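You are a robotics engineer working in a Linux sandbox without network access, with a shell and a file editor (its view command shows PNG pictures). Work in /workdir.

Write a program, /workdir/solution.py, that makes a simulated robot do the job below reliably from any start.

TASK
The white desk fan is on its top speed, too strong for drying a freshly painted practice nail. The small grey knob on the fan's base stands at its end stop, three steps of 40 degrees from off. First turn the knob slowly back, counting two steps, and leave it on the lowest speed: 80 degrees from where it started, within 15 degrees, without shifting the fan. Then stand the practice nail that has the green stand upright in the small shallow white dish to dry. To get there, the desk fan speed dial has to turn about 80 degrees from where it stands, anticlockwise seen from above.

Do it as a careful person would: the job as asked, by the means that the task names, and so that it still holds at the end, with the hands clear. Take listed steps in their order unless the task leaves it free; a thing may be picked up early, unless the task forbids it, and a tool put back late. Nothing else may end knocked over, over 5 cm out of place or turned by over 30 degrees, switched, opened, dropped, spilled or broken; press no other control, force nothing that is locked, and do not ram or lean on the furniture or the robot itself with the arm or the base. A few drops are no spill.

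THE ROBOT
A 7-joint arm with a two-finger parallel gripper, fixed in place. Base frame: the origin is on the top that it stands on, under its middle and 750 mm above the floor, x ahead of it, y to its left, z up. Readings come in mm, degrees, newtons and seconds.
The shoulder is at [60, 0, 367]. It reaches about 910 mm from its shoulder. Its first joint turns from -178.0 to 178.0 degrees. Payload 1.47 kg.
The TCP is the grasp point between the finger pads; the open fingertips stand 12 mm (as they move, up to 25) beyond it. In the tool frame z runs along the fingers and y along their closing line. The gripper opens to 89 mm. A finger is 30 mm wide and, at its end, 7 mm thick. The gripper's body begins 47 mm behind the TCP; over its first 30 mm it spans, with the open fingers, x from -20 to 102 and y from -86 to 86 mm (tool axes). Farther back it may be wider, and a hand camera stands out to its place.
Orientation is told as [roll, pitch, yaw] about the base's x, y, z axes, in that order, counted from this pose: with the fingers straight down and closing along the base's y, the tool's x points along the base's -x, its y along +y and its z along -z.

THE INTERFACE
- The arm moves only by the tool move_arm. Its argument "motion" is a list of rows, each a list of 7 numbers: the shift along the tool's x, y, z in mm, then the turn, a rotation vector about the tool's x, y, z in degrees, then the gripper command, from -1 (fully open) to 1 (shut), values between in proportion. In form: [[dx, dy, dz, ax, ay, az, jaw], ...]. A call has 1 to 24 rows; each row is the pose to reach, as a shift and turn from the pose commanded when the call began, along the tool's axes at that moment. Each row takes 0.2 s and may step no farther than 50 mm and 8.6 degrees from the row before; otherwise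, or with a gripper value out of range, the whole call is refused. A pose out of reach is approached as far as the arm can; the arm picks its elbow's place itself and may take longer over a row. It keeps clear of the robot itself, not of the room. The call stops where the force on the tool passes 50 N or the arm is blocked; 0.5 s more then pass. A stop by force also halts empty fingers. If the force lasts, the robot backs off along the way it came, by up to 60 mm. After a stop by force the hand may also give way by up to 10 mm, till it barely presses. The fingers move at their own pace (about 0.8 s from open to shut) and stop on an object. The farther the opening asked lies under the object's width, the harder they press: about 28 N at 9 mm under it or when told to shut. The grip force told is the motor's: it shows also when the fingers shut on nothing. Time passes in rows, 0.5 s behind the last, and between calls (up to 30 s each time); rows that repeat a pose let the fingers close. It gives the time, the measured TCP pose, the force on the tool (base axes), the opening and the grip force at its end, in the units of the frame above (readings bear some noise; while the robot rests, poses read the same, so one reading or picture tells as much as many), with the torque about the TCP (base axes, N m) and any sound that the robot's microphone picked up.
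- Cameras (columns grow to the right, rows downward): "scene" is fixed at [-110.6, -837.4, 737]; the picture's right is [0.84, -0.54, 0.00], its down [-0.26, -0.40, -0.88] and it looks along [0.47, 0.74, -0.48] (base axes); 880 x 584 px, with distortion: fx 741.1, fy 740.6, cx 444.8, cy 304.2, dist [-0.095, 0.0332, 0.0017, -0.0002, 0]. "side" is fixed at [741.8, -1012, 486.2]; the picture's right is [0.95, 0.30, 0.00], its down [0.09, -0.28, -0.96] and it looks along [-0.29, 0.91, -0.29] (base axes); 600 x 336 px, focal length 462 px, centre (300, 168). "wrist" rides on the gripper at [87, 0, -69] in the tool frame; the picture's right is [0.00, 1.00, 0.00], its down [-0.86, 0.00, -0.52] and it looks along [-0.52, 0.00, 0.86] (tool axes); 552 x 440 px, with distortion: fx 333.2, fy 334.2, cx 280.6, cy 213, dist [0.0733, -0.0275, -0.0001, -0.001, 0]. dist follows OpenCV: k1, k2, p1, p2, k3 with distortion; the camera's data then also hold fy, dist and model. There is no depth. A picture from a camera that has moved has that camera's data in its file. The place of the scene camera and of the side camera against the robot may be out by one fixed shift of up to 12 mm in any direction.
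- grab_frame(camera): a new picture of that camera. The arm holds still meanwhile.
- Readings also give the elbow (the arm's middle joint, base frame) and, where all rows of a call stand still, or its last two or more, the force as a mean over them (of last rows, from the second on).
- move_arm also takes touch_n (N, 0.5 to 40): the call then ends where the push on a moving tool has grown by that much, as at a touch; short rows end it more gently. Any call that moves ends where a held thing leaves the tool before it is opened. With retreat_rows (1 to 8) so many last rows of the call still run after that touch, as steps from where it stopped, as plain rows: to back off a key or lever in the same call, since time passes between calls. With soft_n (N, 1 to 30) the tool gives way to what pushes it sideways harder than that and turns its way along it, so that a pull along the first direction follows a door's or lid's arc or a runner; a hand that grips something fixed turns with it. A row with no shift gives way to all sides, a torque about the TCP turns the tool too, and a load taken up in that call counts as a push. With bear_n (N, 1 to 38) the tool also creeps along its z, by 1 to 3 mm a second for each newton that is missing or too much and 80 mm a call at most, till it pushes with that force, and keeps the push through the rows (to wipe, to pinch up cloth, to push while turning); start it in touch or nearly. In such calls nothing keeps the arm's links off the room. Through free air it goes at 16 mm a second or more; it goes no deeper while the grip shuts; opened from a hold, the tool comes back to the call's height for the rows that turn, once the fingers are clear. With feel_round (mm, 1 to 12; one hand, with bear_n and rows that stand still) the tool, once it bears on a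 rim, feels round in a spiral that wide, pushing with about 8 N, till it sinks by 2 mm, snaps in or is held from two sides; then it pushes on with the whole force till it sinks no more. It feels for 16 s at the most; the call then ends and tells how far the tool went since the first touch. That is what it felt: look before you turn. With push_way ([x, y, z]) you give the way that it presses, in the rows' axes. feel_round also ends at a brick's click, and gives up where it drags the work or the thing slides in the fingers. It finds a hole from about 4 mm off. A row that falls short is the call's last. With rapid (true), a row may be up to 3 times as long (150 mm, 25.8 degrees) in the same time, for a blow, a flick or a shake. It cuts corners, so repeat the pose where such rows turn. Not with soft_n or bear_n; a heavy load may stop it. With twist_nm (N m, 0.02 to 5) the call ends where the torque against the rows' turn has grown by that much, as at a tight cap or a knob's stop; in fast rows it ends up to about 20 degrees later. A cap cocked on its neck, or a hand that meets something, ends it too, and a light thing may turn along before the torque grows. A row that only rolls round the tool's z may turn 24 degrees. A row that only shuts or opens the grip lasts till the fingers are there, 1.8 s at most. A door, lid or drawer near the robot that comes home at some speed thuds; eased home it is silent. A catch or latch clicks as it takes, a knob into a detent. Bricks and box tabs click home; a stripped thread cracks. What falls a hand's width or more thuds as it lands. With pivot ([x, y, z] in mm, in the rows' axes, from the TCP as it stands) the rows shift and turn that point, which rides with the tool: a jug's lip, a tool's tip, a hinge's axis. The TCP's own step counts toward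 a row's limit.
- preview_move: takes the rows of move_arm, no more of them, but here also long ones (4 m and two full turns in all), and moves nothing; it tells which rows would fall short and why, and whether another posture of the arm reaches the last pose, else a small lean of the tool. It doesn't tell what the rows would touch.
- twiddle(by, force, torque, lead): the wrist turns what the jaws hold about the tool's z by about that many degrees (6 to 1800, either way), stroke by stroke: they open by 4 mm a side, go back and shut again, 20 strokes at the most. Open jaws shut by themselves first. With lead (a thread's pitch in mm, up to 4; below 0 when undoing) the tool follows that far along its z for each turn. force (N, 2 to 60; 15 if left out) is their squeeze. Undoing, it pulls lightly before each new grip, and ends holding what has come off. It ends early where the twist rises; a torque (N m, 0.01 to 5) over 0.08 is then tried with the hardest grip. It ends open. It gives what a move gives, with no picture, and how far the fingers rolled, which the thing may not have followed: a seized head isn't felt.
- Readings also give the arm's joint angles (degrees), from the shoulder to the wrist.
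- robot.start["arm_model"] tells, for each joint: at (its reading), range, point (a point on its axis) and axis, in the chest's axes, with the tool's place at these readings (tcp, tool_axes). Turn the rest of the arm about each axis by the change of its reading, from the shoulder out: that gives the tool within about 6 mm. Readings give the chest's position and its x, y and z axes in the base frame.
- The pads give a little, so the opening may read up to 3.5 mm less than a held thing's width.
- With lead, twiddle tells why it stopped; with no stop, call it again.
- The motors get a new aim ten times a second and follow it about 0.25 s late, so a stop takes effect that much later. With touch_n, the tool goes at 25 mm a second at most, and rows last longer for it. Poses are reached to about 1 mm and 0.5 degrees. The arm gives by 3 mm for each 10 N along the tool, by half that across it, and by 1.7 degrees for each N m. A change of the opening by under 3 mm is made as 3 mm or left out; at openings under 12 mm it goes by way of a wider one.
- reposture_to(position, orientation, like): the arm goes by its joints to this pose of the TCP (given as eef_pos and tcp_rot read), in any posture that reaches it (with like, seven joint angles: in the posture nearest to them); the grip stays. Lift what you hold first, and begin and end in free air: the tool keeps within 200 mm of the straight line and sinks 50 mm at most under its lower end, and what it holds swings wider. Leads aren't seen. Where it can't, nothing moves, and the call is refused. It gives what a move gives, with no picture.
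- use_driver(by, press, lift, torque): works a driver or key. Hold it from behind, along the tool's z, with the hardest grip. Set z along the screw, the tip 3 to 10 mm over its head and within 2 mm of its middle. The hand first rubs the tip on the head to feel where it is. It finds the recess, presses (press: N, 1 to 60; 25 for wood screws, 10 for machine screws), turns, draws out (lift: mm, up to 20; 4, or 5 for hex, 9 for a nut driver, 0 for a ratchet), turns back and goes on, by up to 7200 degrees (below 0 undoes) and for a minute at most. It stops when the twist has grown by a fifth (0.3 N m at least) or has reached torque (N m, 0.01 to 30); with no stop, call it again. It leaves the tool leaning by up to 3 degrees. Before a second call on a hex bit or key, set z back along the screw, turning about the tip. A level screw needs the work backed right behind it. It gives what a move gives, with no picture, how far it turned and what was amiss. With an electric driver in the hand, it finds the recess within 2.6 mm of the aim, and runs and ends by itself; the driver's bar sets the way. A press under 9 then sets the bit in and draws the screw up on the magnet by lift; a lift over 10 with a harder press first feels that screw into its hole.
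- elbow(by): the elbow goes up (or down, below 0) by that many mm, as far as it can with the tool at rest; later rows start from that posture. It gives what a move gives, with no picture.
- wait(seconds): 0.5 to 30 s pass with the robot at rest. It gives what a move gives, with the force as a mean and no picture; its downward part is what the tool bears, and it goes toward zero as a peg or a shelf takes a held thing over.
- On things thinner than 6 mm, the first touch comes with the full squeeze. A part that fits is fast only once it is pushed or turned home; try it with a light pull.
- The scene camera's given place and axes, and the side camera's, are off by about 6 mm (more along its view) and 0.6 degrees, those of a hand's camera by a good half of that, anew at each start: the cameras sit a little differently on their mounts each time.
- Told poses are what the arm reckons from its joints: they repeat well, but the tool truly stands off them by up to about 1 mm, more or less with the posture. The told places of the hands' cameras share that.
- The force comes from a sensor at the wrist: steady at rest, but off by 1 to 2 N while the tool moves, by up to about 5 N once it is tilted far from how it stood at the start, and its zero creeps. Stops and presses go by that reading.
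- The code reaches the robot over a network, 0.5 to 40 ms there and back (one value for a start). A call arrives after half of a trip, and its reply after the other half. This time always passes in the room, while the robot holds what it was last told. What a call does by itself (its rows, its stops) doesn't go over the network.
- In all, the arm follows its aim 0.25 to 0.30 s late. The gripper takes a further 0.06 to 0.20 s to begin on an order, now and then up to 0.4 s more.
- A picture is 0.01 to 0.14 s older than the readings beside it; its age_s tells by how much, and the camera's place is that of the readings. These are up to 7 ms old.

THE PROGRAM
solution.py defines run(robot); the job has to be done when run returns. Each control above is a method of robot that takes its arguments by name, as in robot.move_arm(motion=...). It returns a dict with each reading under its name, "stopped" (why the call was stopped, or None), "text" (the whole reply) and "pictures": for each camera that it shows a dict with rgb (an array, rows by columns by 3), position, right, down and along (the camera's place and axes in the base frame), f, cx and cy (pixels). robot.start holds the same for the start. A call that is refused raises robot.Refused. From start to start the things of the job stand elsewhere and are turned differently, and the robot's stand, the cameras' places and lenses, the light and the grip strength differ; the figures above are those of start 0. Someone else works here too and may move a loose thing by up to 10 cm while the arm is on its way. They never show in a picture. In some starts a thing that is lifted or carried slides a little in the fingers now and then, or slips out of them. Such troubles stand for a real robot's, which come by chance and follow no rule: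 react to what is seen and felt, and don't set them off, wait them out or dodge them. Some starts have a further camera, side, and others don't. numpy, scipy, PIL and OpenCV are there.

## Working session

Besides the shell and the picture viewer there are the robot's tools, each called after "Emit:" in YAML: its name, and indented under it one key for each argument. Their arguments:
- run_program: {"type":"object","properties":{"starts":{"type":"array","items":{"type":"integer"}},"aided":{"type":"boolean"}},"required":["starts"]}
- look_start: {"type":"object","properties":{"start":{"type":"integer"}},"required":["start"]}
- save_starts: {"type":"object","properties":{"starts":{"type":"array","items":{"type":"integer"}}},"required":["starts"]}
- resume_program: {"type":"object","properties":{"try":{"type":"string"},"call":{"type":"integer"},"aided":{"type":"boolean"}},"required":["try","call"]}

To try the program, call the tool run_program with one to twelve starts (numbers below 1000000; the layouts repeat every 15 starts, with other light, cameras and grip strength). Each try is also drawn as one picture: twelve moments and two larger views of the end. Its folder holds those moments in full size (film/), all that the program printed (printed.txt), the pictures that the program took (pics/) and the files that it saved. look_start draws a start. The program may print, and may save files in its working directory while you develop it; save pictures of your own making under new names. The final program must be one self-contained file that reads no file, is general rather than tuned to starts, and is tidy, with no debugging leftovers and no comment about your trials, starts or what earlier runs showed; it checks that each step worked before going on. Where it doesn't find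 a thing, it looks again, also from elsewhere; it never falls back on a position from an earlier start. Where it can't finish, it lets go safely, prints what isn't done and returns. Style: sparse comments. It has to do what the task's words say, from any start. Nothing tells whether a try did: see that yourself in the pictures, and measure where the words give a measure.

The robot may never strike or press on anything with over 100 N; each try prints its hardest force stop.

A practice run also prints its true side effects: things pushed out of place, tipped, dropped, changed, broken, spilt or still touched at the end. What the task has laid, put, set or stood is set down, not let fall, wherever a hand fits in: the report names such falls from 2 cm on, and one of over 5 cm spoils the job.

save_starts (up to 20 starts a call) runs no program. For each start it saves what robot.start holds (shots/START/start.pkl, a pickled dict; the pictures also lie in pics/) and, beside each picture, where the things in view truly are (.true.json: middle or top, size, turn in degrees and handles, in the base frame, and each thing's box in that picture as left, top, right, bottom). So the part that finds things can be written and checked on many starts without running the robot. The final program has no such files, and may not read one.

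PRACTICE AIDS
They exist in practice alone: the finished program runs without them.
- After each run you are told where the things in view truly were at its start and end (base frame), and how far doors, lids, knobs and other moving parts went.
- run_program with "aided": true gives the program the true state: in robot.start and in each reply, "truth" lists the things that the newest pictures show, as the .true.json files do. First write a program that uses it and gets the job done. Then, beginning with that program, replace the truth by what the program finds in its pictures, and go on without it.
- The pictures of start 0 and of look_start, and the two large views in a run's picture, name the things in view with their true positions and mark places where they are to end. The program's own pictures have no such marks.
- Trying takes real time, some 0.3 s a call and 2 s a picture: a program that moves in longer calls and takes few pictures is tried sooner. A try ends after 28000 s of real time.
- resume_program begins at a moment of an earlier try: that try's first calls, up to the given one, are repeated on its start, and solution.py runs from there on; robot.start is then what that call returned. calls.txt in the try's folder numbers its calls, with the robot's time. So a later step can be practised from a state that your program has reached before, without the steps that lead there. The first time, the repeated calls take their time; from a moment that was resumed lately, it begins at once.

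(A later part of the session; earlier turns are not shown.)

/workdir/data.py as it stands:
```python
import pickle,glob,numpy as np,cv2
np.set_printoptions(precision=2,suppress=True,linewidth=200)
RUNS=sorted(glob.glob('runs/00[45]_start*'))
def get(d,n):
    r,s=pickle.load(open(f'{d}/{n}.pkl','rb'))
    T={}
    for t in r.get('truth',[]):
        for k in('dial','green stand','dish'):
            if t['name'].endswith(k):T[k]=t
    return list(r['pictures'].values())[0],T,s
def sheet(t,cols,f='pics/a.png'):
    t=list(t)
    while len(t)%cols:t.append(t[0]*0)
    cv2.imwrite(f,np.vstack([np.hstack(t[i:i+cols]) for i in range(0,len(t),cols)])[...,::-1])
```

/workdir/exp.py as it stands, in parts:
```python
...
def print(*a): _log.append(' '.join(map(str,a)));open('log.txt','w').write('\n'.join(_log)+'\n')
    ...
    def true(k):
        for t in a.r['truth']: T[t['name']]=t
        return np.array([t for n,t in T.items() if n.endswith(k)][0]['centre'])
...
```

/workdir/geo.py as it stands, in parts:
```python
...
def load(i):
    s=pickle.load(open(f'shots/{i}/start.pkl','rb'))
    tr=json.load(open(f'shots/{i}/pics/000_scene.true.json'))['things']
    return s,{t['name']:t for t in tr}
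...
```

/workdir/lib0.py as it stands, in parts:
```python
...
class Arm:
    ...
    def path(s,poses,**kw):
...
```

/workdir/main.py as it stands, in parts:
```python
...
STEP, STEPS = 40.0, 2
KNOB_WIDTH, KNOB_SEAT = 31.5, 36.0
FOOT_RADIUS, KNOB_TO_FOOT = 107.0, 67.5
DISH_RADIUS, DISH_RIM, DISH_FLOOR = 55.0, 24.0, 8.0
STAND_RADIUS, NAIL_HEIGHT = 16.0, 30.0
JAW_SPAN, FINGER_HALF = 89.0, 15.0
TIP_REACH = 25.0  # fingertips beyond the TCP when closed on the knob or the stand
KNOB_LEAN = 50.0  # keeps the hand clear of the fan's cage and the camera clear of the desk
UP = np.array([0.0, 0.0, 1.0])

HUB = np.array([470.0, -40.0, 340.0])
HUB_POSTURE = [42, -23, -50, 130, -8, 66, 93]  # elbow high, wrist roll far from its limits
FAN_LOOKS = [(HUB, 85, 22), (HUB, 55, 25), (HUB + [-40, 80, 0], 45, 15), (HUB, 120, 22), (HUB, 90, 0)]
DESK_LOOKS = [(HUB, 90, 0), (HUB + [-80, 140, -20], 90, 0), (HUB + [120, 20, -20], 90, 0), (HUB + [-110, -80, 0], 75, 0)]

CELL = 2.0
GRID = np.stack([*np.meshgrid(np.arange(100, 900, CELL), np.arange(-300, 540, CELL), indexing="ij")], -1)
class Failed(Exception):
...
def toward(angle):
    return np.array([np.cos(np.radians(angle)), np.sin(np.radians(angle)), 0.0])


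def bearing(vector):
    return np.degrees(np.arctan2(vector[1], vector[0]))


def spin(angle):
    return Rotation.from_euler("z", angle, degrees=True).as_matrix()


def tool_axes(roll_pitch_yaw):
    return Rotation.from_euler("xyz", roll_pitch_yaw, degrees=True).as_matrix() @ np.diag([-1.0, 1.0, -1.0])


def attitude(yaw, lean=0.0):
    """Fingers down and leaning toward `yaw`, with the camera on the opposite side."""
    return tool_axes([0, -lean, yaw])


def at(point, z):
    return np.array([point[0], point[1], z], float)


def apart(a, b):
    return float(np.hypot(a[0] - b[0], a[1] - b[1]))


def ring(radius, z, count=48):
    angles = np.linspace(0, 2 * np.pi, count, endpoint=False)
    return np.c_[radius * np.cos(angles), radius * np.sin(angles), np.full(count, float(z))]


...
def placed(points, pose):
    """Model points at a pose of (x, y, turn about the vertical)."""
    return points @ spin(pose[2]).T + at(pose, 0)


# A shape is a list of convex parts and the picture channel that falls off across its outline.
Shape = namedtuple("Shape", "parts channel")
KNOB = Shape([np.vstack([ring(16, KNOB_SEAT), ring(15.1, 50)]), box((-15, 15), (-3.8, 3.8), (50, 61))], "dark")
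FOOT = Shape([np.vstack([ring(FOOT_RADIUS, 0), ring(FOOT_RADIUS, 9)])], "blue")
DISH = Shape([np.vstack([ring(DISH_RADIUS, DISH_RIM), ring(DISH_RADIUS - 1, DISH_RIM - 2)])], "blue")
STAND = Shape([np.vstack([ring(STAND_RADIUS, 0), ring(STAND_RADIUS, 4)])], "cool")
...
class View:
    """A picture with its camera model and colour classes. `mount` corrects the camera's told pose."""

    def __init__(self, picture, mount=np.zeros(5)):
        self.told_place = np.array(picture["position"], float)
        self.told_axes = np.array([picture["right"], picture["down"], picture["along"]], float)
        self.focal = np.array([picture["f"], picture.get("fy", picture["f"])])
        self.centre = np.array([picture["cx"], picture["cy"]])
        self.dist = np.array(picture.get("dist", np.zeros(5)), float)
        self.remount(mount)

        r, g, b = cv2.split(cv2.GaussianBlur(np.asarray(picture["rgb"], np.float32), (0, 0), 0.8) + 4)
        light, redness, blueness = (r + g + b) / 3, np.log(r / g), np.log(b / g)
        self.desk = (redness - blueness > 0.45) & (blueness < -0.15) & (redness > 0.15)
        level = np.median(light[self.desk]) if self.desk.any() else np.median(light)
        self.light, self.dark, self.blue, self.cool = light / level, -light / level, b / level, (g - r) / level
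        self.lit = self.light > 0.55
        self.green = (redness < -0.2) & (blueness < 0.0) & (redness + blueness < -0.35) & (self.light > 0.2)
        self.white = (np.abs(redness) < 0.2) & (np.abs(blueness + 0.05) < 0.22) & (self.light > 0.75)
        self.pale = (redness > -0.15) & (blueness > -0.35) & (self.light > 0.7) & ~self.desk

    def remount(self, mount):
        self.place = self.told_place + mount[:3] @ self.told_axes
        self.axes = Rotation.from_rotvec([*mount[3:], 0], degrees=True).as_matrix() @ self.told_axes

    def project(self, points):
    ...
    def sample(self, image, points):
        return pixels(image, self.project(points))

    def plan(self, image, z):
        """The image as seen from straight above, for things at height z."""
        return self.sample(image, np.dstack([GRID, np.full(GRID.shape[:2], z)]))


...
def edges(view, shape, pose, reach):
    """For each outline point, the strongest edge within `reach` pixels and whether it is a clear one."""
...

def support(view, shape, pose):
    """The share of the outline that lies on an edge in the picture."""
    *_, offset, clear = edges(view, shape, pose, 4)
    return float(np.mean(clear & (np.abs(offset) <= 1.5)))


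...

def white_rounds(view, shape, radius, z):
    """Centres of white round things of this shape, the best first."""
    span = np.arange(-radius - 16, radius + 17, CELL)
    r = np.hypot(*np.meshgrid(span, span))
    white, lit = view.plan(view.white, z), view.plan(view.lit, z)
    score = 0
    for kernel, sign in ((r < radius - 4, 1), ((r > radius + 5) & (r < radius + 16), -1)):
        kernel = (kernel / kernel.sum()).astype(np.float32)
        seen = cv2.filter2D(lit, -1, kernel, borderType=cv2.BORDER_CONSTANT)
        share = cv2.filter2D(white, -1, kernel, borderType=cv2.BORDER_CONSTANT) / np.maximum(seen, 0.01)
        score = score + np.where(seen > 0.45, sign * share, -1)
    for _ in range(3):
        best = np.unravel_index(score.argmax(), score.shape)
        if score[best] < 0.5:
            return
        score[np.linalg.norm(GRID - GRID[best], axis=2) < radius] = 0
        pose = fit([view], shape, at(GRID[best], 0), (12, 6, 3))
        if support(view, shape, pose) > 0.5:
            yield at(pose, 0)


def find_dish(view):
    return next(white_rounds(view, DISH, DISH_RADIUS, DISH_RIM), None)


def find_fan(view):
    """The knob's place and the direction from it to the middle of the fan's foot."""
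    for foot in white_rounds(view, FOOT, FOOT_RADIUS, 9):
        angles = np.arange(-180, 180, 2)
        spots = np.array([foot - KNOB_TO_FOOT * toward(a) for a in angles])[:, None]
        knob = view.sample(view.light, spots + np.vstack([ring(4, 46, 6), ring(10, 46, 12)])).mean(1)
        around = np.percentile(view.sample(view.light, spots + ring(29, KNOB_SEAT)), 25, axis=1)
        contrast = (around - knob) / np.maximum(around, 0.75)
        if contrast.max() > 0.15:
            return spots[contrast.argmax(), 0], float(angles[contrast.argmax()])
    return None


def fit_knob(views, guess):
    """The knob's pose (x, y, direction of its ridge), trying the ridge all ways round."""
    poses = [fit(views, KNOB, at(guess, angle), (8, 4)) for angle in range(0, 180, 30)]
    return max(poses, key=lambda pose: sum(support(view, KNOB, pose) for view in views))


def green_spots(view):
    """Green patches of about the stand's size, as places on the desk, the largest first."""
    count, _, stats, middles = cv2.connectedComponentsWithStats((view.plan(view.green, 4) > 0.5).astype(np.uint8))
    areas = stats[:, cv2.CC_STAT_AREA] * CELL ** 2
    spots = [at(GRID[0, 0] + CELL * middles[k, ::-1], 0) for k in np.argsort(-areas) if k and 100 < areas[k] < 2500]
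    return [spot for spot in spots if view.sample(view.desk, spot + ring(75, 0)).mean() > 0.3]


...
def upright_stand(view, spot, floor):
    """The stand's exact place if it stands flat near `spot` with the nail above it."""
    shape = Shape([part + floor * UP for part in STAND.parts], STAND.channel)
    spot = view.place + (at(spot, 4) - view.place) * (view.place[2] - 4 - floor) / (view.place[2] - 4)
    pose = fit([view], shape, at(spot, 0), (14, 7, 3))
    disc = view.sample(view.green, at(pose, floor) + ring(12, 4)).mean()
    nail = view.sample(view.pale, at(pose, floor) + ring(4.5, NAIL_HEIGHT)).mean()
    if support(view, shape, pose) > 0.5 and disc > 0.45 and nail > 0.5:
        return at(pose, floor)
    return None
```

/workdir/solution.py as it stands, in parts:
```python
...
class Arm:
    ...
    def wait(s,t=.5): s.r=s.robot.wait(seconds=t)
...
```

```bash
cd /workdir && python - <<'E'
import pickle,numpy as np
for i in range(15):
    s=pickle.load(open(f'shots/{i}/start.pkl','rb'))
    print(i,s['eef_pos'],s['tcp_rot'],np.round(s['joint angles']).astype(int),list(s['pictures']))
print([j['range'] for j in s['arm_model']['joints']] if 'joints' in s['arm_model'] else s['arm_model'].keys())
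E
```

```text
0 [455.5, -208.3, 317.5] [0.0, -0.1, -0.1] [-36  -4   8 123   1  61 152] ['scene', 'wrist', 'side']
1 [266.6, 286.7, 208.9] [-0.1, 0.0, 0.0] [  47  -11    7  150    2   41 -127] ['scene', 'wrist', 'side']
2 [364.9, 125.9, 309.9] [0.0, 0.0, 0.2] [  56  -31  -30  145  -17   64 -143] ['scene', 'wrist', 'side']
3 [478.5, -237.8, 283.1] [-0.1, 0.0, 0.0] [-51   5  22 119  -2  56 152] ['scene', 'wrist', 'side']
4 [457.5, 69.9, 314.6] [0.0, 0.0, -0.1] [  89  -38  -68  129  -37   72 -140] ['scene', 'wrist', 'side']
5 [524.4, -100.7, 256.9] [0.0, 0.0, 0.0] [ 11   6 -24 122   3  52 165] ['scene', 'wrist', 'side']
6 [256.9, 267.8, 239.5] [-0.1, 0.0, 0.0] [  47  -20    7  152    3   48 -129] ['scene', 'wrist', 'side']
7 [477.1, -239.8, 305.2] [0.0, 0.0, 0.0] [-54   4  25 117  -2  60 152] ['scene', 'wrist', 'side']
8 [525.6, -94.7, 257.5] [0.0, 0.0, 0.1] [ 64  49 -91 118  52  73 132] ['scene', 'wrist', 'side']
9 [409.1, -208.6, 303.4] [0.0, 0.0, -0.1] [-56 -12  24 132   6  58 145] ['scene', 'wrist', 'side']
10 [246.1, 405.5, 231.9] [0.0, 0.0, 0.0] [  59    3    6  130    0   47 -114] ['scene', 'wrist', 'side']
11 [218.8, 347.7, 218.2] [0.0, 0.0, -0.1] [  59   -7    7  144    1   43 -115] ['scene', 'wrist', 'side']
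12 [429.2, -172.9, 301.1] [0.0, 0.0, 0.0] [-45 -11  19 132   4  58 152] ['scene', 'wrist', 'side']
13 [461.0, -41.9, 282.3] [0.0, -0.1, 0.0] [  76  -39  -72  132  -40   68 -154] ['scene', 'wrist', 'side']
14 [452.7, -95.1, 268.6] [0.1, 0.0, 0.1] [-103  -55   75  132   54   77  125] ['scene', 'wrist', 'side']
dict_keys(['at', 'range', 'point', 'axis', 'slides', 'tcp', 'tool_axes'])
```

```bash
cd /workdir && for a in "107 0 5" "107 3 9" "107 -3 9" "107 0 13" "105 0 9" "109 0 9"; do (echo "$a: $(python t2.py $a | head -1)") & done; wait; python - <<'E'
import json
for t in json.load(open('/workdir/shots/0/pics/000_scene.true.json')) if __import__('os').path.exists('/workdir/shots/0/pics/000_scene.true.json') else []:
    if 'fan' in t['name'] or 'desk' in t['name']: print(t)
E
ls shots/0 shots/0/pics; nproc
```

```text
107 -3 9: [ -0.41  -0.7  116.36  60.84  69.49   0.69   1.76  -2.34  -0.7    0.21   0.24  -0.16  -0.3   -0.16   0.98   0.86   0.4    0.12]
107 3 9: [ -0.13  -0.36 117.01  60.67  66.17   1.02   3.87  -0.67  -1.02   0.31   0.36  -0.45  -0.42   0.02   0.98   0.87   0.31   0.12]
107 0 5: [ -0.26  -0.78 116.72  60.69  68.33   0.69   6.7    0.71  -1.67   0.25   0.28   1.07  -0.29  -0.09   0.96   0.84   0.15   0.1 ]
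105 0 9: [ -0.21  -0.6  117.03  60.71  66.76   0.79   4.06   2.94  -1.02   0.27   0.31   2.63  -0.27  -0.05   0.95   0.89   0.27   0.11]
107 0 13: [ -0.29  -0.41 116.06  60.62  67.32   0.81  -1.45  -3.44   0.01   0.23   0.27  -0.24  -0.38  -0.07   0.98   0.89   0.3    0.35]
109 0 9: [ -0.4   -0.59 115.86  60.69  68.81   0.91   1.49  -5.5   -0.69   0.26   0.3    0.69  -0.35  -0.09   0.99   0.89   0.45   0.3 ]
shots/0:
pics
start.pkl

shots/0/pics:
000_scene.json
000_scene.png
000_scene.true.json
000_side.json
000_side.png
000_side.true.json
000_wrist.json
000_wrist.png
000_wrist.true.json
2Traceback (most recent call last):
  File "<stdin>", line 3, in <module>
TypeError: string indices must be integers, not 'str'
```

```bash
cd /workdir && for a in "105.5 0 12.5" "105 0 12"; do (python t2.py $a  | sed "s/^/$a: /") & done; wait; python t2.py 105.5 0 12.5 v | cut -c1-140; python - <<'E'
import json
d=json.load(open('/workdir/shots/0/pics/000_scene.true.json'))
print(d.keys() if isinstance(d,dict) else '')
for t in d.get('things',[]):
    print(t['name'],t.get('centre'),t.get('size'),t.get('yaw'))
E
```

```text
105.5 0 12.5: [ -0.19  -0.42 116.9   60.7   66.6    0.8    0.     0.1   -0.2    0.25   0.29  -0.13  -0.39  -0.03   0.98   0.9    0.39   0.18]
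105.5 0 12.5: [0.63 1.08 0.5  0.35 0.08 1.03 2.47 2.78 0.17 0.1  0.1  1.74 0.67 0.43 0.01 0.03 0.14 0.09]
105 0 12: [ -0.18  -0.44 117.14  60.72  66.42   0.8    0.85   1.45  -0.35   0.26   0.3    0.6   -0.37  -0.03   0.97   0.9    0.35   0.16]
105 0 12: [0.62 1.09 0.49 0.35 0.07 1.01 2.42 2.78 0.18 0.1  0.1  1.96 0.65 0.43 0.02 0.03 0.15 0.06]
t1 [  0.27  -1.7  116.93  60.57  66.74  -0.45  -2.38   0.22  -0.52   0.39   0.33   0.92   0.22  -0.04   0.97   0.92   0.25   0.12]
14 [ -0.68   0.71 117.5   60.06  66.51  -0.56  -0.33   1.84   0.04   0.11   0.02  -5.79  -2.33  -0.03   0.95   0.8    0.46   0.12]
t3 [  0.03   1.88 117.46  61.22  66.63   1.04   1.5   -1.73  -0.32   0.38   0.42   0.27  -0.02  -0.99   0.98   0.9    0.28   0.06]
t8 [ -0.02  -0.92 117.43  60.99  66.52   0.01   3.48  -1.93   0.13   0.2    0.2    0.45  -0.22   0.15   0.97   0.9    0.42   0.29]
15 [  0.34  -1.3  116.96  61.06  66.58   1.55  -3.96   0.4   -0.33   0.13   0.22   0.65  -0.23  -0.21   0.98   0.92   0.33   0.34]
19 [ -0.57  -0.52 117.1   60.77  66.57   1.58   2.93  -3.79  -0.12   0.19   0.29  -0.39   0.01   0.61   0.97   0.9    0.27   0.16]
20 [ -0.93   0.3  117.34  61.22  66.54  -0.33  -3.64   2.39  -0.32   0.43   0.39   0.33  -0.29   0.04   0.99   0.92   0.52   0.26]
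21 [  0.26  -0.85 116.36  60.21  66.53   0.92  -2.33   1.42  -0.21   0.35   0.4    0.9   -1.53  -0.55   0.99   0.92   0.29   0.06]
22 [  0.26  -0.1  117.31  60.56  66.6    1.89   1.     2.87  -0.1    0.16   0.28  -1.98  -0.39   0.09   0.97   0.93   0.31   0.12]
24 [ -0.95   0.78 116.88  60.6   66.56   1.14  -0.23   5.49  -0.24   0.22   0.29   0.66  -0.16   0.1    0.95   0.9    0.39   0.11]
25 [ -1.06  -0.6  116.74  60.92  66.62   2.69   2.56   1.66  -0.25   0.25   0.42   0.16   0.08  -0.22   0.99   0.91   0.66   0.3 ]
26 [  0.92  -2.59 116.25  60.84  66.59  -0.79  -2.25  -2.71  -0.37   0.33   0.24   1.27   0.     0.85   0.99   0.92   0.65   0.24]
27 [ -1.02  -0.57 115.73  60.4   66.8    0.77   0.66   0.46  -0.26   0.18   0.22   0.02  -0.09   0.04   0.99   0.9    0.19   0.07]
28 [  0.43  -0.42 116.6   60.38  66.66   1.76   3.07  -5.25   0.04   0.21   0.32   0.65  -0.55  -0.31   0.97   0.89   0.41   0.2 ]
[ -0.19  -0.42 116.9   60.7   66.6    0.8    0.     0.1   -0.2    0.25   0.29  -0.13  -0.39  -0.03   0.98   0.9    0.39   0.18]
[0.63 1.08 0.5  0.35 0.08 1.03 2.47 2.78 0.17 0.1  0.1  1.74 0.67 0.43 0.01 0.03 0.14 0.09]
dict_keys(['time_s', 'things'])
desk fan speed dial [635.0, 303.0, 48.0] None None
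practice nail on a green stand [376.0, 122.0, 16.0] [32.0, 32.0, 31.0] -36.0
trinket dish [443.0, -28.0, 12.0] [110.0, 110.0, 24.0] 47.0
```

```bash
cd /workdir && python - <<'E'
s=open('main.py').read()
s=s.replace("FOOT_RADIUS, KNOB_TO_FOOT = 107.0, 67.5","FOOT_RADIUS, FOOT_HEIGHT, KNOB_TO_FOOT = 105.5, 12.5, 66.6")
s=s.replace("ring(FOOT_RADIUS, 0), ring(FOOT_RADIUS, 9)","ring(FOOT_RADIUS, 0), ring(FOOT_RADIUS, FOOT_HEIGHT)")
s=s.replace("FOOT, FOOT_RADIUS, 9)","FOOT, FOOT_RADIUS, FOOT_HEIGHT)")
s=s.replace("def __init__(self, picture, mount=np.zeros(5)):","def __init__(self, picture, mount=(0,) * 6):")
s=s.replace("""        self.place = self.told_place + mount[:3] @ self.told_axes
        self.axes = Rotation.from_rotvec([*mount[3:], 0], degrees=True).as_matrix() @ self.told_axes""","""        self.place = self.told_place + np.dot(mount[:3], self.told_axes)
        self.axes = Rotation.from_rotvec(mount[3:], degrees=True).as_matrix() @ self.told_axes""")
a=s.index("def support(");b=s.index("def white_rounds(")
s=s[:a]+'''def support(view, shape, pose, tolerance=2.0):
    """The share of the outline that lies within `tolerance` pixels of an edge."""
    *_, offset, clear = edges(view, shape, pose, 2 * tolerance + 1)
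    return float(np.mean(clear & (np.abs(offset) <= tolerance)))


def fit_all(views, shapes, poses, reaches, calibrate=False):
    """Pull the shapes' outlines onto the edges; with `calibrate` the camera's mount is fitted as well."""
    count = 3 * len(shapes)
    prior = np.r_[np.ravel(poses), np.zeros(6 if calibrate else 0)]
    slack = np.r_[np.full(count, 100.0), MOUNT_SLACK][:len(prior)]

    def residuals(trial, found):
        errors = [(trial - prior) / slack]
        for view, k, (points, normals, targets, _, clear) in found:
            if calibrate:
                view.remount(trial[count:])
            error = ((view.project(placed(points, trial[3 * k:3 * k + 3])) - targets) * normals).sum(1)[clear]
            errors.append(0.6 * np.sign(error) * np.sqrt(np.log1p(error ** 2)))
        return np.concatenate(errors)

    state = prior
    for reach in reaches:
        found = [(view, k, edges(view, shape, state[3 * k:3 * k + 3], reach)) for view in views for k, shape in enumerate(shapes)]
        state = least_squares(residuals, state, args=(found,), max_nfev=25).x
        residuals(state, found)
    return state[:count].reshape(-1, 3), state[count:]


def fit(views, shape, pose, reaches):
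    return fit_all(views, [shape], [pose], reaches)[0][0]


'''+s[b:]
s=s.replace("if support(view, shape, pose) > 0.5:\n            yield","if support(view, shape, pose, 3.5) > 0.5:\n            yield")
s=s.replace("CELL = 2.0","MOUNT_SLACK = [3, 3, 6, 0.35, 0.35, 0.35]\nCELL = 2.0")
s=s.replace("""    if support(view, shape, pose) > 0.5 and disc""","""    DBG[:]=[pose,support(view, shape, pose),disc,nail]
    if support(view, shape, pose) > 0.5 and disc""")
open('main.py','w').write(s)
E
cat > tv.py <<'E'
from data import *
import main as m, time
m.DBG=[]
t=[]
for d in RUNS:
    p,T,s=get(d,'survey');K=np.array(T['dial']['centre'])
    f=m.find_fan(m.View(p))
    vs=[m.View(get(d,n)[0]) for n in('k25','k95','k60')]
    fs=[m.find_fan(v) for v in vs]
    g=np.mean([x[0] for x in fs if x],0)
    k0=m.fit_knob(vs[2:],g)
    (k,foot),mount=m.fit_all(vs,[m.KNOB,m.FOOT],[k0,g+m.KNOB_TO_FOOT*m.toward(fs[2][1])],(8,4,2,2),True)
    o=f"{d[-2:]} {f and (f[0]-K)[:2].round(0)} {f and f[1]} {[x and x[1] for x in fs]} | "
    for n in('survey2','d170','n_over','n_end'):
        p,T,s=get(d,n);x=m.find_dish(m.View(p,mount));o+=f"{None if x is None else round(m.apart(x,T['dish']['centre']),1)} "
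        if x is None: t.append(p['rgb'])
    o+='| '
    for n in('survey2','n190','n85','n_at','n_end'):
        p,T,s=get(d,n);v=m.View(p,mount);sp=m.green_spots(v);m.DBG[:]=[]
        x=m.upright_stand(v,sp[0],8 if n=='n_end' else 0) if sp else None
        o+=f"{len(sp)}:{np.round(m.DBG[1:],2) if x is None else round(m.apart(x,T['green stand']['centre']),1)} "
        if x is None:
            im=p['rgb'].copy();t.append(im)
            if m.DBG:
                for q in v.project(m.at(m.DBG[0],0)+np.vstack([m.ring(16,4,16),m.ring(4.5,30,8)])): cv2.circle(im,tuple(np.round(q).astype(int)),1,(255,0,0),-1)
            cv2.putText(im,d[-2:]+n,(5,30),0,1,(255,255,0),2)
    print(o)
sheet([cv2.resize(x,None,fx=.7,fy=.7) for x in t],5)
E
python tv.py
```

```text
t1 [5. 8.] 64.0 [60.0, 64.0, 64.0] | 4.5 2.4 2.1 2.4 | 1:4.2 1:2.2 1:[0.11 0.23 0.41] 1:0.8 1:1.2 
14 [2. 1.] 62.0 [64.0, 64.0, 62.0] | 1.4 3.1 3.4 3.0 | 1:2.2 1:[0.99 0.44 1.  ] 1:[0.09 0.11 0.  ] 1:3.7 1:2.7 
t3 [-300.  106.] 76.0 [64.0, 64.0, 62.0] | 2.2 0.8 0.6 1.1 | 1:2.8 1:[0.94 0.43 1.  ] 1:1.8 1:1.4 1:1.3 
t8 [  0. -12.] 64.0 [64.0, 64.0, 62.0] | 2.9 1.9 0.8 1.8 | 1:4.0 1:[0.89 0.44 1.  ] 1:0.7 1:0.4 1:1.4 
15 [8. 9.] 64.0 [64.0, 64.0, 64.0] | 4.0 2.3 1.1 2.1 | 1:3.7 1:1.7 1:[0.59 0.45 1.  ] 1:0.9 1:1.4 
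19 [ 4. -6.] 64.0 [64.0, 64.0, 62.0] | 2.1 1.5 1.3 1.4 | 1:2.2 1:0.9 1:1.4 1:1.2 1:0.7 
20 [-1. 11.] 64.0 [62.0, 62.0, 64.0] | 1.5 0.6 0.7 0.5 | 1:2.4 1:0.1 1:0.7 1:0.9 1:11.7 
21 [ 6. -1.] 64.0 [64.0, 62.0, 62.0] | 3.6 2.0 1.3 2.1 | 1:4.9 2:1.8 1:1.0 1:[0.89 1.   0.47] 1:0.9 
22 [ 9. -2.] 64.0 [66.0, 64.0, 64.0] | 2.8 0.9 1.1 0.6 | 1:2.3 2:0.6 1:0.5 1:1.1 1:1.0 
24 [8. 2.] 64.0 [64.0, 62.0, 60.0] | 2.0 0.7 1.6 1.2 | 1:1.9 2:[0.89 0.42 1.  ] 1:1.3 1:[0.78 0.99 0.48] 1:0.8 
25 [ 4. -0.] 64.0 [66.0, 64.0, 64.0] | 1.7 1.8 2.2 1.8 | 1:0.7 1:1.4 1:1.0 1:1.8 1:0.8 
26 [4. 7.] 64.0 [64.0, 64.0, 64.0] | 4.4 2.7 2.0 2.5 | 1:4.0 2:2.8 1:1.4 1:[0.86 1.   0.35] 1:0.8 
27 [7. 1.] 64.0 [64.0, 64.0, 64.0] | 3.0 2.3 1.9 2.2 | 1:2.4 1:1.6 1:3.7 1:2.8 1:2.0 
28 [  2. -10.] 62.0 [64.0, 64.0, 64.0] | 3.8 1.4 1.6 1.4 | 1:3.9 2:1.0 1:2.0 1:1.2 1:0.7 
```

View /workdir/pics/a.png

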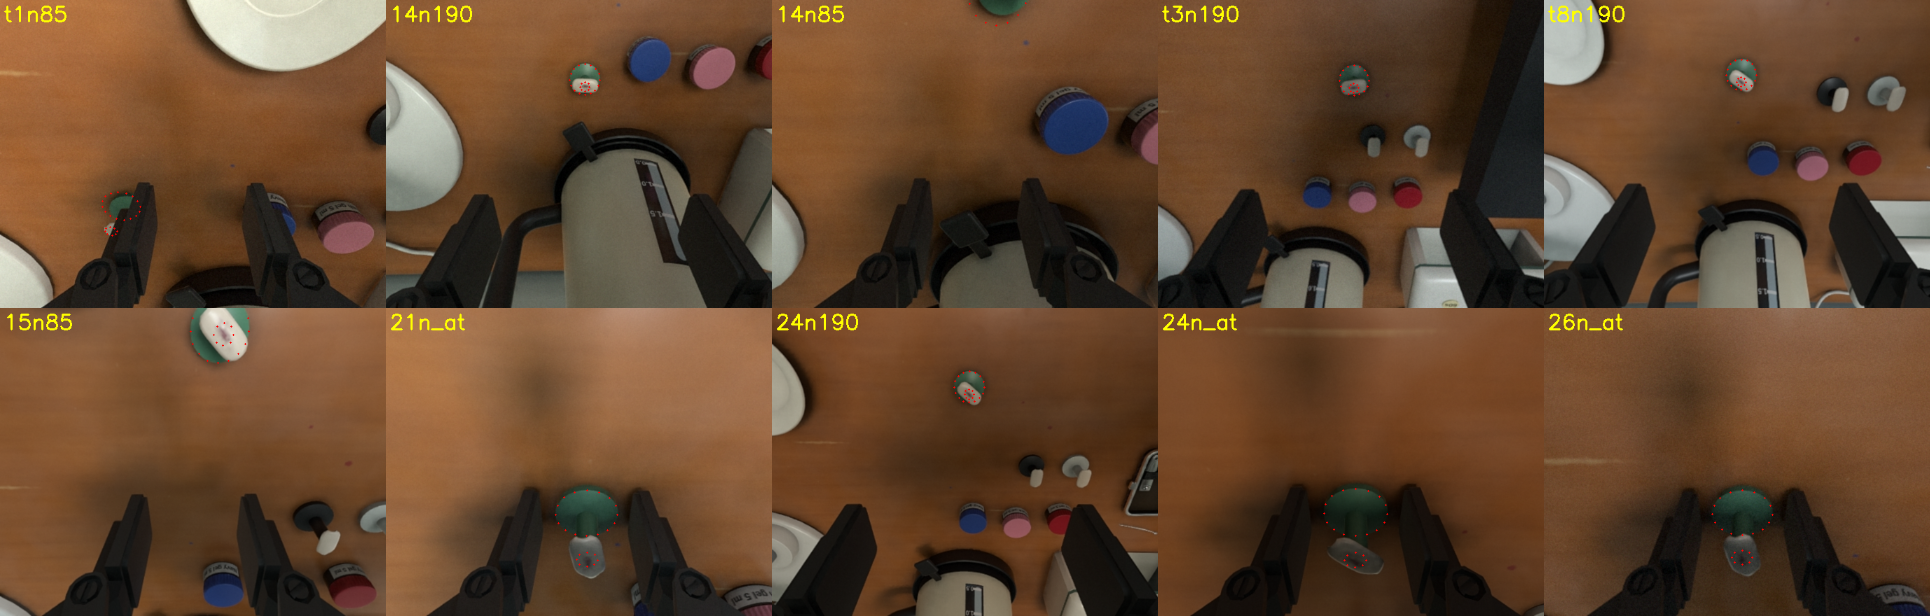

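```bash
cd /workdir && cat > t1.py <<'E'
from data import *
import main as m
from main import *
def cands(view,K):
    o=''
    for foot in white_rounds(view, FOOT, FOOT_RADIUS, FOOT_HEIGHT):
        angles = np.arange(-180, 180, 2)
        spots = np.array([foot - KNOB_TO_FOOT * toward(a) for a in angles])[:, None]
        knob = view.sample(view.light, spots + np.vstack([ring(4, 46, 6), ring(10, 46, 12)])).mean(1)
        around = np.percentile(view.sample(view.light, spots + ring(29, KNOB_SEAT)), 25, axis=1)
        contrast = (around - knob) / np.maximum(around, 0.75)
        sp=spots[contrast.argmax(),0]
        k=fit_knob([view],sp)
        o+=f"[err {apart(sp,K):.0f} sup {support(view,FOOT,foot,3.5):.2f} con {contrast.max():.2f} knob {support(view,KNOB,k,1.0):.2f} desk {view.sample(view.desk,foot+ring(FOOT_RADIUS+20,0)).mean():.2f} deskin {view.sample(view.desk,foot+ring(FOOT_RADIUS-8,10)).mean():.2f}] "
    return o
for d in RUNS:
    p,T,s=get(d,'survey');K=np.array(T['dial']['centre'])
    print(d[-2:],cands(View(p),K))
for i in range(15):
    s=pickle.load(open(f'shots/{i}/start.pkl','rb'))
    import json
    K=[t for t in json.load(open(f'shots/{i}/pics/000_scene.true.json'))['things'] if 'dial' in t['name']][0]['centre']
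    print(i,'scene',cands(View(s['pictures']['scene']),K))
E
python t1.py
```

```text
t1 [err 9 sup 0.94 con 0.41 knob 0.96 desk 0.76 deskin 0.00] 
14 [err 2 sup 0.86 con 0.43 knob 1.00 desk 0.77 deskin 0.00] 
t3 [err 318 sup 0.50 con 0.41 knob 0.48 desk 0.50 deskin 0.12] [err 3 sup 0.94 con 0.43 knob 0.92 desk 0.78 deskin 0.00] 
t8 [err 12 sup 0.75 con 0.43 knob 0.88 desk 0.73 deskin 0.00] 
15 [err 12 sup 0.94 con 0.42 knob 0.98 desk 0.74 deskin 0.00] 
19 [err 7 sup 0.79 con 0.42 knob 0.90 desk 0.72 deskin 0.00] 
20 [err 11 sup 0.94 con 0.44 knob 0.97 desk 0.76 deskin 0.00] 
21 [err 6 sup 0.89 con 0.43 knob 0.99 desk 0.73 deskin 0.00] 
22 [err 9 sup 0.84 con 0.44 knob 0.99 desk 0.77 deskin 0.00] 
24 [err 8 sup 0.82 con 0.44 knob 1.00 desk 0.76 deskin 0.00] 
25 [err 4 sup 0.88 con 0.43 knob 0.98 desk 0.68 deskin 0.00] 
26 [err 8 sup 0.89 con 0.43 knob 0.97 desk 0.71 deskin 0.00] 
27 [err 7 sup 0.80 con 0.43 knob 1.00 desk 0.71 deskin 0.00] 
28 [err 10 sup 0.74 con 0.43 knob 0.94 desk 0.77 deskin 0.00] 
0 scene [err 6 sup 0.94 con 0.43 knob 0.87 desk 0.75 deskin 0.00] 
1 scene [err 12 sup 0.90 con 0.40 knob 0.92 desk 0.88 deskin 0.00] 
2 scene [err 13 sup 0.94 con 0.44 knob 0.95 desk 0.79 deskin 0.00] 
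3 scene [err 15 sup 0.94 con 0.44 knob 0.98 desk 0.79 deskin 0.00] 
4 scene [err 17 sup 0.93 con 0.40 knob 1.00 desk 0.84 deskin 0.00] 
5 scene [err 14 sup 0.76 con 0.42 knob 0.99 desk 0.69 deskin 0.00] 
6 scene [err 6 sup 0.94 con 0.41 knob 0.98 desk 0.81 deskin 0.00] 
7 scene [err 15 sup 0.93 con 0.44 knob 1.00 desk 0.86 deskin 0.00] 
8 scene [err 26 sup 0.94 con 0.44 knob 0.99 desk 0.77 deskin 0.00] 
9 scene [err 69 sup 0.50 con 0.39 knob 0.95 desk 0.79 deskin 0.00] 
10 scene [err 21 sup 0.76 con 0.44 knob 0.88 desk 0.75 deskin 0.00] 
11 scene [err 11 sup 0.93 con 0.42 knob 0.95 desk 0.93 deskin 0.00] 
12 scene [err 2 sup 0.86 con 0.44 knob 0.90 desk 0.76 deskin 0.00] 
13 scene [err 20 sup 0.80 con 0.43 knob 0.88 desk 0.82 deskin 0.00] 
14 scene [err 27 sup 0.82 con 0.43 knob 1.00 desk 0.95 deskin 0.00] 
```

```bash
cd /workdir && python - <<'E'
s=open('main.py').read()
a=s.index("def white_rounds(")
s=s[:a]+'''def white_rounds(view, shape, radius, z):
    """Centres of white round things of this shape, the best first."""
    span = np.arange(-radius - 16, radius + 17, CELL)
    r = np.hypot(*np.meshgrid(span, span))
    white, lit = view.plan(view.white, z), view.plan(view.lit, z)
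    score = 0
    for kernel, sign in ((r < radius - 4, 1), ((r > radius + 5) & (r < radius + 16), -1)):
        kernel = (kernel / kernel.sum()).astype(np.float32)
        seen = cv2.filter2D(lit, -1, kernel, borderType=cv2.BORDER_CONSTANT)
        share = cv2.filter2D(white, -1, kernel, borderType=cv2.BORDER_CONSTANT) / np.maximum(seen, 0.01)
        score = score + np.where(seen > 0.45, sign * share, -1)
    for _ in range(3):
        best = np.unravel_index(score.argmax(), score.shape)
        if score[best] < 0.5:
            return
        score[np.linalg.norm(GRID - GRID[best], axis=2) < radius] = 0
        pose = fit([view], shape, at(GRID[best], 0), (12, 6, 3))
        if support(view, shape, pose, 3.5) > 0.55:
            yield at(pose, 0)


def find_dish(view):
    return next(white_rounds(view, DISH, DISH_RADIUS, DISH_RIM), None)


def fit_knob(views, guess):
    """The knob's pose, trying its ridge all ways round."""
    poses = [fit(views, KNOB, at(guess, angle), (8, 4)) for angle in range(0, 180, 30)]
    return max(poses, key=lambda pose: sum(support(view, KNOB, pose, 1.0) for view in views))


def find_fan(view):
    for foot in white_rounds(view, FOOT, FOOT_RADIUS, FOOT_HEIGHT):
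        angles = np.arange(-180, 180, 2)
        spots = np.array([foot - KNOB_TO_FOOT * toward(a) for a in angles])[:, None]
        middle = view.sample(view.light, spots + np.vstack([ring(4, 46, 6), ring(10, 46, 12)])).mean(1)
        around = np.percentile(view.sample(view.light, spots + ring(29, KNOB_SEAT)), 25, axis=1)
        contrast = (around - middle) / np.maximum(around, 0.75)
        knob = fit_knob([view], spots[contrast.argmax(), 0])
        if contrast.max() > 0.2 and support(view, KNOB, knob, 1.5) > 0.7:
            return Fan(knob, bearing(foot - knob))
    return None


def green_spots(view):
    """Green patches of about the stand's size, as places on the desk, the largest first."""
    _, _, stats, middles = cv2.connectedComponentsWithStats((view.plan(view.green, 4) > 0.5).astype(np.uint8))
    areas = stats[:, cv2.CC_STAT_AREA] * CELL ** 2
    spots = [at(GRID[0, 0] + CELL * middles[k, ::-1], 0) for k in np.argsort(-areas) if k and 100 < areas[k] < 2500]
    return [spot for spot in spots if view.sample(view.desk, spot + ring(75, 0)).mean() > 0.2]


def upright_stand(view, spot, floor):
    """The stand's exact place if it stands flat near `spot` with the nail above it."""
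    shape = Shape([part + floor * UP for part in STAND.parts], STAND.channel)
    spot = view.place + (at(spot, 4) - view.place) * (view.place[2] - 4 - floor) / (view.place[2] - 4)
    pose = fit([view], shape, at(spot, 0), (14, 7, 3))
    disc = view.sample(view.green, at(pose, floor) + ring(13, 4)).mean()
    nail = view.sample(view.pale, at(pose, floor) + ring(4.5, NAIL_HEIGHT)).mean()
    if support(view, shape, pose) > 0.6 and disc > 0.35 and nail > 0.4:
        return at(pose, floor)
    return None


def find_stand(view, dish):
    for spot in green_spots(view):
        in_dish = dish is not None and apart(spot, dish) < DISH_RADIUS
        stand = upright_stand(view, spot, DISH_FLOOR if in_dish else 0.0)
        if stand is not None:
            return stand
    return None


# ---------------------------------------------------------------- motion

class Arm:
    """Keeps the commanded pose, so that moves can be given in the base frame."""

    def __init__(self, robot):
        self.robot, self.state, self.jaw = robot, robot.start, -1.0
        self.aim, self.axes = self.place, tool_axes(self.state["tcp_rot"])

    @property
    def place(self):
        return np.array(self.state["eef_pos"], float)

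    @property
    def width(self):
        return self.state["width"]

    def force(self):
        self.state = self.robot.wait(seconds=0.5)
        return np.array(self.state.get("mean force", self.state["ft_force"]), float)

    def follow(self, poses, **options):
        """Run through (place, axes) poses; False if something stopped the arm."""
        for i in range(0, len(poses), 24):
            part = poses[i:i + 24]
            rows = [[*(self.axes.T @ (place - self.aim)).tolist(),
                     *Rotation.from_matrix(self.axes.T @ axes).as_rotvec(degrees=True).tolist(), self.jaw]
                    for place, axes in part]
            self.state = self.robot.move_arm(motion=rows, **options)
            if self.state["stopped"]:
                self.aim, self.axes = self.place, tool_axes(self.state["tcp_rot"])
                return False
            self.aim, self.axes = part[-1]
        return True

    def line(self, place, axes=None, pace=30.0):
        turn = Rotation.from_matrix(self.axes.T @ (self.axes if axes is None else axes)).as_rotvec()
        count = int(max(np.linalg.norm(place - self.aim) / pace, np.degrees(np.linalg.norm(turn)) / 7)) + 1
        return [(self.aim + t * (place - self.aim), self.axes @ Rotation.from_rotvec(t * turn).as_matrix())
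                for t in np.r_[np.arange(1, count + 1) / count, 1.0]]

    def go(self, place, axes=None, pace=30.0, **options):
        if not self.follow(self.line(place, axes, pace), **options):
            raise Failed(f"the arm was stopped ({self.state['stopped']})")

    def feel_down(self, lowest):
        """Sink gently until something is touched; the TCP's height there."""
        if self.follow(self.line(at(self.aim, lowest), pace=2.0), touch_n=3):
            raise Failed("nothing was felt under the hand")
        return self.place[2]

    def grip(self, opening):
        self.jaw = float(np.clip(1 - 2 * opening / JAW_SPAN, -1, 1))
        self.state = self.robot.move_arm(motion=[[0, 0, 0, 0, 0, 0, self.jaw]])

    def back_off(self, distance):
        self.follow(self.line(self.aim - distance * self.axes[:, 2], pace=10.0))

    def to_hub(self):
        """Swing to free air over the desk's middle and take up the working posture there."""
        yaw = self.state["tcp_rot"][2] + bearing(HUB) - bearing(self.aim)
        if self.aim[1] > 100 and abs(self.state["tcp_rot"][1]) < 5:
            self.go(at(self.aim, max(self.aim[2], HUB[2] - 20)))
        self.go(HUB, attitude(yaw))
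        self.state = self.robot.reposture_to(position=HUB.tolist(), orientation=[0, 0, WORK_YAW], like=HUB_POSTURE)
        self.aim, self.axes = HUB, attitude(WORK_YAW)
        if self.state["stopped"]:
            raise Failed("the arm did not reach its working posture")


# ---------------------------------------------------------------- the job

class Job:
    def __init__(self, robot):
        self.robot, self.arm = robot, Arm(robot)
        self.mount = np.zeros(6)
        self.dish = None
        self.bare = np.zeros(GRID.shape[:2], bool)
        self.holding = False

    def look(self, camera="wrist"):
        picture = self.robot.grab_frame(camera=camera)["pictures"][camera]
        return View(picture, self.mount) if camera == "wrist" else View(picture)

    # ---- the fan

    def search_fan(self):
        for camera in ("wrist", "scene"):
            for place, yaw, lean in FAN_LOOKS:
                self.arm.go(place, attitude(yaw, lean))
                fan = find_fan(self.look(camera))
                if fan is not None:
                    return fan
        raise Failed("the fan's knob was not found")

    def face_knob(self, fan, side):
        yaw = fan.heading + side
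        self.arm.go(at(fan.knob - 115 * toward(yaw), 165), attitude(yaw, 12))

    def measure_fan(self, fan):
        """Knob and foot from three sides; their known sizes also calibrate the hand camera."""
        for _ in range(4):
            views = []
            for side in (35, -35, 0):
                self.face_knob(fan, side)
                views.append(self.look())
            seen = next(filter(None, map(find_fan, views[::-1])), None)
            if seen is None:
                fan = self.search_fan()
                continue
            guesses = [fit_knob(views, seen.knob), seen.knob + KNOB_TO_FOOT * toward(seen.heading)]
            (knob, foot), mount = fit_all(views, [KNOB, FOOT], guesses, (8, 4, 2, 2), calibrate=True)
            if apart(knob, fan.knob) < 40 and min(support(view, KNOB, knob) for view in views) > 0.75:
                self.mount = mount
                return Fan(knob, bearing(foot - knob))
            fan = seen
        raise Failed("the knob could not be measured")

    def turn_knob(self, fan, angle):
        """Grip the knob at a slant and carry the hand round the knob's own upright axis."""
        arm, seat = self.arm, at(fan.knob, KNOB_SEAT + 3)

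        def pose(yaw, back=0.0):
            axes = attitude(yaw, KNOB_LEAN)
            return seat - FINGER_HALF * axes[:, 0] - (TIP_REACH + back) * axes[:, 2], axes

        first = fan.heading + 5 - angle / 2
        arm.grip(KNOB_WIDTH + 20)
        arm.go(*pose(fan.heading, 90))
        arm.follow([pose(fan.heading + t * (first - fan.heading), 90 - 30 * t) for t in np.linspace(0, 1, 9)[1:]])
        arm.go(*pose(first), pace=6.0, touch_n=4)
        tare = arm.axes.T @ arm.force()
        arm.grip(KNOB_WIDTH - 16)
        if abs(arm.width - KNOB_WIDTH) > 2.5:
            raise Failed("the knob is not between the fingers")

        yaw, count = first, int(np.ceil(abs(angle) / STEP - 0.25)) or 1
        for _ in range(count):
            for _ in range(4):
                # Yield to any sideways pull, so that the fan stays where it is.
                pull = at(arm.force() - arm.axes @ tare, 0)
                if np.linalg.norm(pull) > 1.5:
                    seat += np.clip(0.2 * pull, -1.5, 1.5)
                yaws = yaw + np.linspace(0, angle / count / 4, 6)
                if not arm.follow([pose(y) for y in yaws], twist_nm=0.6):
                    raise Failed("the knob resists")
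                yaw = yaws[-1]
            arm.force()

    def slow_fan(self):
        self.arm.to_hub()
        fan = self.measure_fan(self.search_fan())
        goal = fan.knob[2] - fan.heading + STEP * STEPS
        left = STEP * STEPS
        for _ in range(4):
            try:
                self.turn_knob(fan, left)
            except Failed as trouble:
                print(f"Looking at the knob again: {trouble}")
            self.let_go()
            fan = self.measure_fan(fan)
            # The ridge looks the same after half a turn.
            left = (goal - (fan.knob[2] - fan.heading) + 60) % 180 - 60
            if abs(left) < 8:
                return
        raise Failed(f"the knob is {left:.0f} degrees short of the lowest speed")

    # ---- the nail

    def watch(self):
        """Note the dish and the bare desk in a new picture; the stand's place, if it is seen upright."""
        view = self.look()
        dish = find_dish(view)
        if dish is not None:
            self.dish = dish
        self.bare |= view.plan(view.desk, 0) > 0.5
        return find_stand(view, self.dish)

    def search_desk(self):
        self.arm.to_hub()
        self.dish = stand = None
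        self.bare[:] = False
        for place, yaw, lean in DESK_LOOKS:
            self.arm.go(place, attitude(yaw, lean))
            seen = self.watch()
            stand = stand if seen is None else seen
            if stand is not None and self.dish is not None:
                return stand
        raise Failed("the dish was not found" if self.dish is None else "the green stand was not found upright")

    def free_yaw(self, stand, avoid):
        """The hand's direction that keeps the fingers, and then its body, over bare desk."""
        to_dish = np.linalg.norm(GRID - self.dish[:2], axis=2)
        taken = np.where(to_dish < DISH_RADIUS + 2, np.interp(to_dish, [28, 50], [0, 1]), ~self.bare)

        def cost(yaw):
            along, across = np.moveaxis((GRID - stand[:2]) @ spin(yaw)[:2, :2], -1, 0)
            fingers = (np.abs(along) < FINGER_HALF + 4) & (np.abs(np.abs(across) - 31) < 10)
            body = (along > -115) & (along < 55) & (np.abs(across) < 90)
            tried = sum(abs(yaw - other) < 25 for other in avoid)
            return 10 * taken[fingers].mean() + taken[body].mean() + abs(yaw - WORK_YAW) / 300 + 3 * tried

        return min((yaw for yaw in range(30, 211, 15) if yaw > bearing(stand) + 25), key=cost)

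    def look_over(self, place, yaw=WORK_YAW):
        self.arm.go(at(self.arm.aim, max(self.arm.aim[2], HOVER)))
        self.arm.go(at(place - 35 * toward(yaw), 150), attitude(yaw))
        return self.watch()

    def pick(self, stand, avoid):
        """Take the nail by its stand's disc, away from the wet paint. Returns the TCP's height over the disc."""
        arm = self.arm
        for _ in range(5):
            arm.grip(JAW_SPAN)
            stand = self.look_over(stand)
            if stand is None:
                break
            yaw = self.free_yaw(stand, avoid)
            arm.grip(2 * STAND_RADIUS + 14)
            arm.go(at(stand, HOVER), attitude(yaw), touch_n=6)
            seen = self.watch()
            if seen is None or apart(seen, stand) > 8:
                stand = stand if seen is None else seen
                continue
            avoid.append(yaw)
            arm.go(at(seen, stand[2] + TIP_REACH + 12), pace=8.0, touch_n=4)
            height = arm.feel_down(stand[2] + TIP_REACH - 8) - stand[2] + 2
            arm.go(at(seen, stand[2] + height))
            stand = self.watch()
            if stand is None or apart(stand, arm.place) > 6 or height > TIP_REACH + 3.5:
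                raise Failed("the fingers are not round the stand")
            arm.grip(2 * STAND_RADIUS - 12)
            self.holding = True
            if not self.holds():
                raise Failed("the stand is not between the fingers")
            avoid.clear()
            return height
        raise Failed("the green stand is no longer where it was")

    def holds(self):
        self.holding = self.holding and abs(self.arm.width - 2 * STAND_RADIUS) < 3.5
        return self.holding

    def carry(self, height):
        """Bring the nail over the dish, just above the other things, and set it down there."""
        arm = self.arm
        arm.go(at(arm.aim, height + CARRY), pace=8.0)
        for _ in range(4):
            goal = self.dish
            arm.go(at(goal, height + CARRY), pace=15.0)
            self.dish = find_dish(self.look())
            if self.dish is None:
                self.dish = find_dish(self.look("scene"))
            if self.dish is None or not self.holds():
                break
            if apart(self.dish, goal) < 4:
                if arm.feel_down(height - 6) - height > DISH_FLOOR + 5:
                    raise Failed("the stand met something above the dish's floor")
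                return
        raise Failed("the nail was not brought over the dish")

    def let_go(self):
        arm = self.arm
        if self.holds():
            if arm.force()[2] < 2:
                arm.follow(arm.line(at(arm.aim, TIP_REACH - 6), pace=2.0), touch_n=3)
            arm.grip(2 * STAND_RADIUS + 9)
            self.holding = False
        elif abs(arm.state["tcp_rot"][1]) > 30:
            arm.grip(KNOB_WIDTH + 20)
        if arm.aim[2] < 130:
            arm.back_off(60)
        arm.grip(JAW_SPAN)

    def dry_nail(self):
        stand, avoid = None, []
        for _ in range(8):
            if stand is None:
                stand = self.search_desk()
            if apart(stand, self.dish) < 12:
                return
            try:
                self.carry(self.pick(stand, avoid))
            except Failed as trouble:
                print(f"Looking for the nail again: {trouble}")
            place = self.arm.aim
            self.let_go()
            self.dish = None
            stand = self.look_over(place)
            if self.dish is None:
                stand = None
        raise Failed("the nail could not be stood in the dish")


def run(robot):
    job = Job(robot)
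    steps = [(job.slow_fan, "turning the fan down to its lowest speed"), (job.dry_nail, "standing the green nail in the dish")]
    for k, (step, _) in enumerate(steps):
        try:
            step()
        except (Failed, robot.Refused) as trouble:
            job.let_go()
            print(f"Not done: {'; '.join(name for _, name in steps[k:])} ({trouble}).")
            return
    print("Done: the fan is on its lowest speed and the green nail stands in the dish.")
'''
s=s.replace("UP = np.array([0.0, 0.0, 1.0])","WORK_YAW, HOVER = 90.0, 85.0\nCARRY = 36.0  # the stand's height over the desk while it is carried\nUP = np.array([0.0, 0.0, 1.0])")
s=s.replace('''# A shape is a list''','''# The knob's pose is (x, y, direction of its ridge); the heading points from it to the middle of the foot.
Fan = namedtuple("Fan", "knob heading")

# A shape is a list''')
s=s.replace("(self.light > 0.7) & ~self.desk","(self.light > 0.35) & ~self.desk")
open('main.py','w').write(s)
E
cat > dev.py <<'E'


# ---- development logging
import pickle as _pk
np.set_printoptions(precision=1,suppress=True,linewidth=200)
_L=[]
def _log(*a):
    _L.append(' '.join(map(str,a)));open('log.txt','w').write('\n'.join(_L)+'\n')
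class _Proxy:
    def __init__(s,r): s._r=r;s.start=r.start;s.Refused=r.Refused;s.n=0
    def __getattr__(s,k):
        f=getattr(s._r,k)
        def g(**kw):
            r=f(**kw);s.n+=1
            if k=='grab_frame':
                _pk.dump(r,open(f'c{s.n}.pkl','wb'));_log(f'  #{s.n} pic',kw['camera'])
            else: _log(f'  #{s.n}',k[:4],len(kw.get('motion',[])),r['t'],r['eef_pos'],np.round(r['tcp_rot']).astype(int),'F',r.get('mean force',r['ft_force']),'w',r['width'],np.round(r['joint angles']).astype(int),r.get('heard',''),(r['stopped'] or '')[:70])
            return r
        return g
def _wrap(c,n):
    f=getattr(c,n)
    def g(*a,**k):
        try: r=f(*a,**k)
        except Failed as e: _log(n,'FAILED',e);raise
        _log(n,'->',r,*( ['dish',a[0].dish] if n in('watch','carry') else ['mount',a[0].mount] if n=='measure_fan' else []));return r
    setattr(c,n,g)
for _n in('search_fan','measure_fan','turn_knob','watch','search_desk','free_yaw','pick','carry'):
    if hasattr(Job,_n): _wrap(Job,_n)
_run=run
def run(robot): _run(_Proxy(robot))
E
cat main.py dev.py > solution.py; python -c "import solution"
```

```text
(no output)
```

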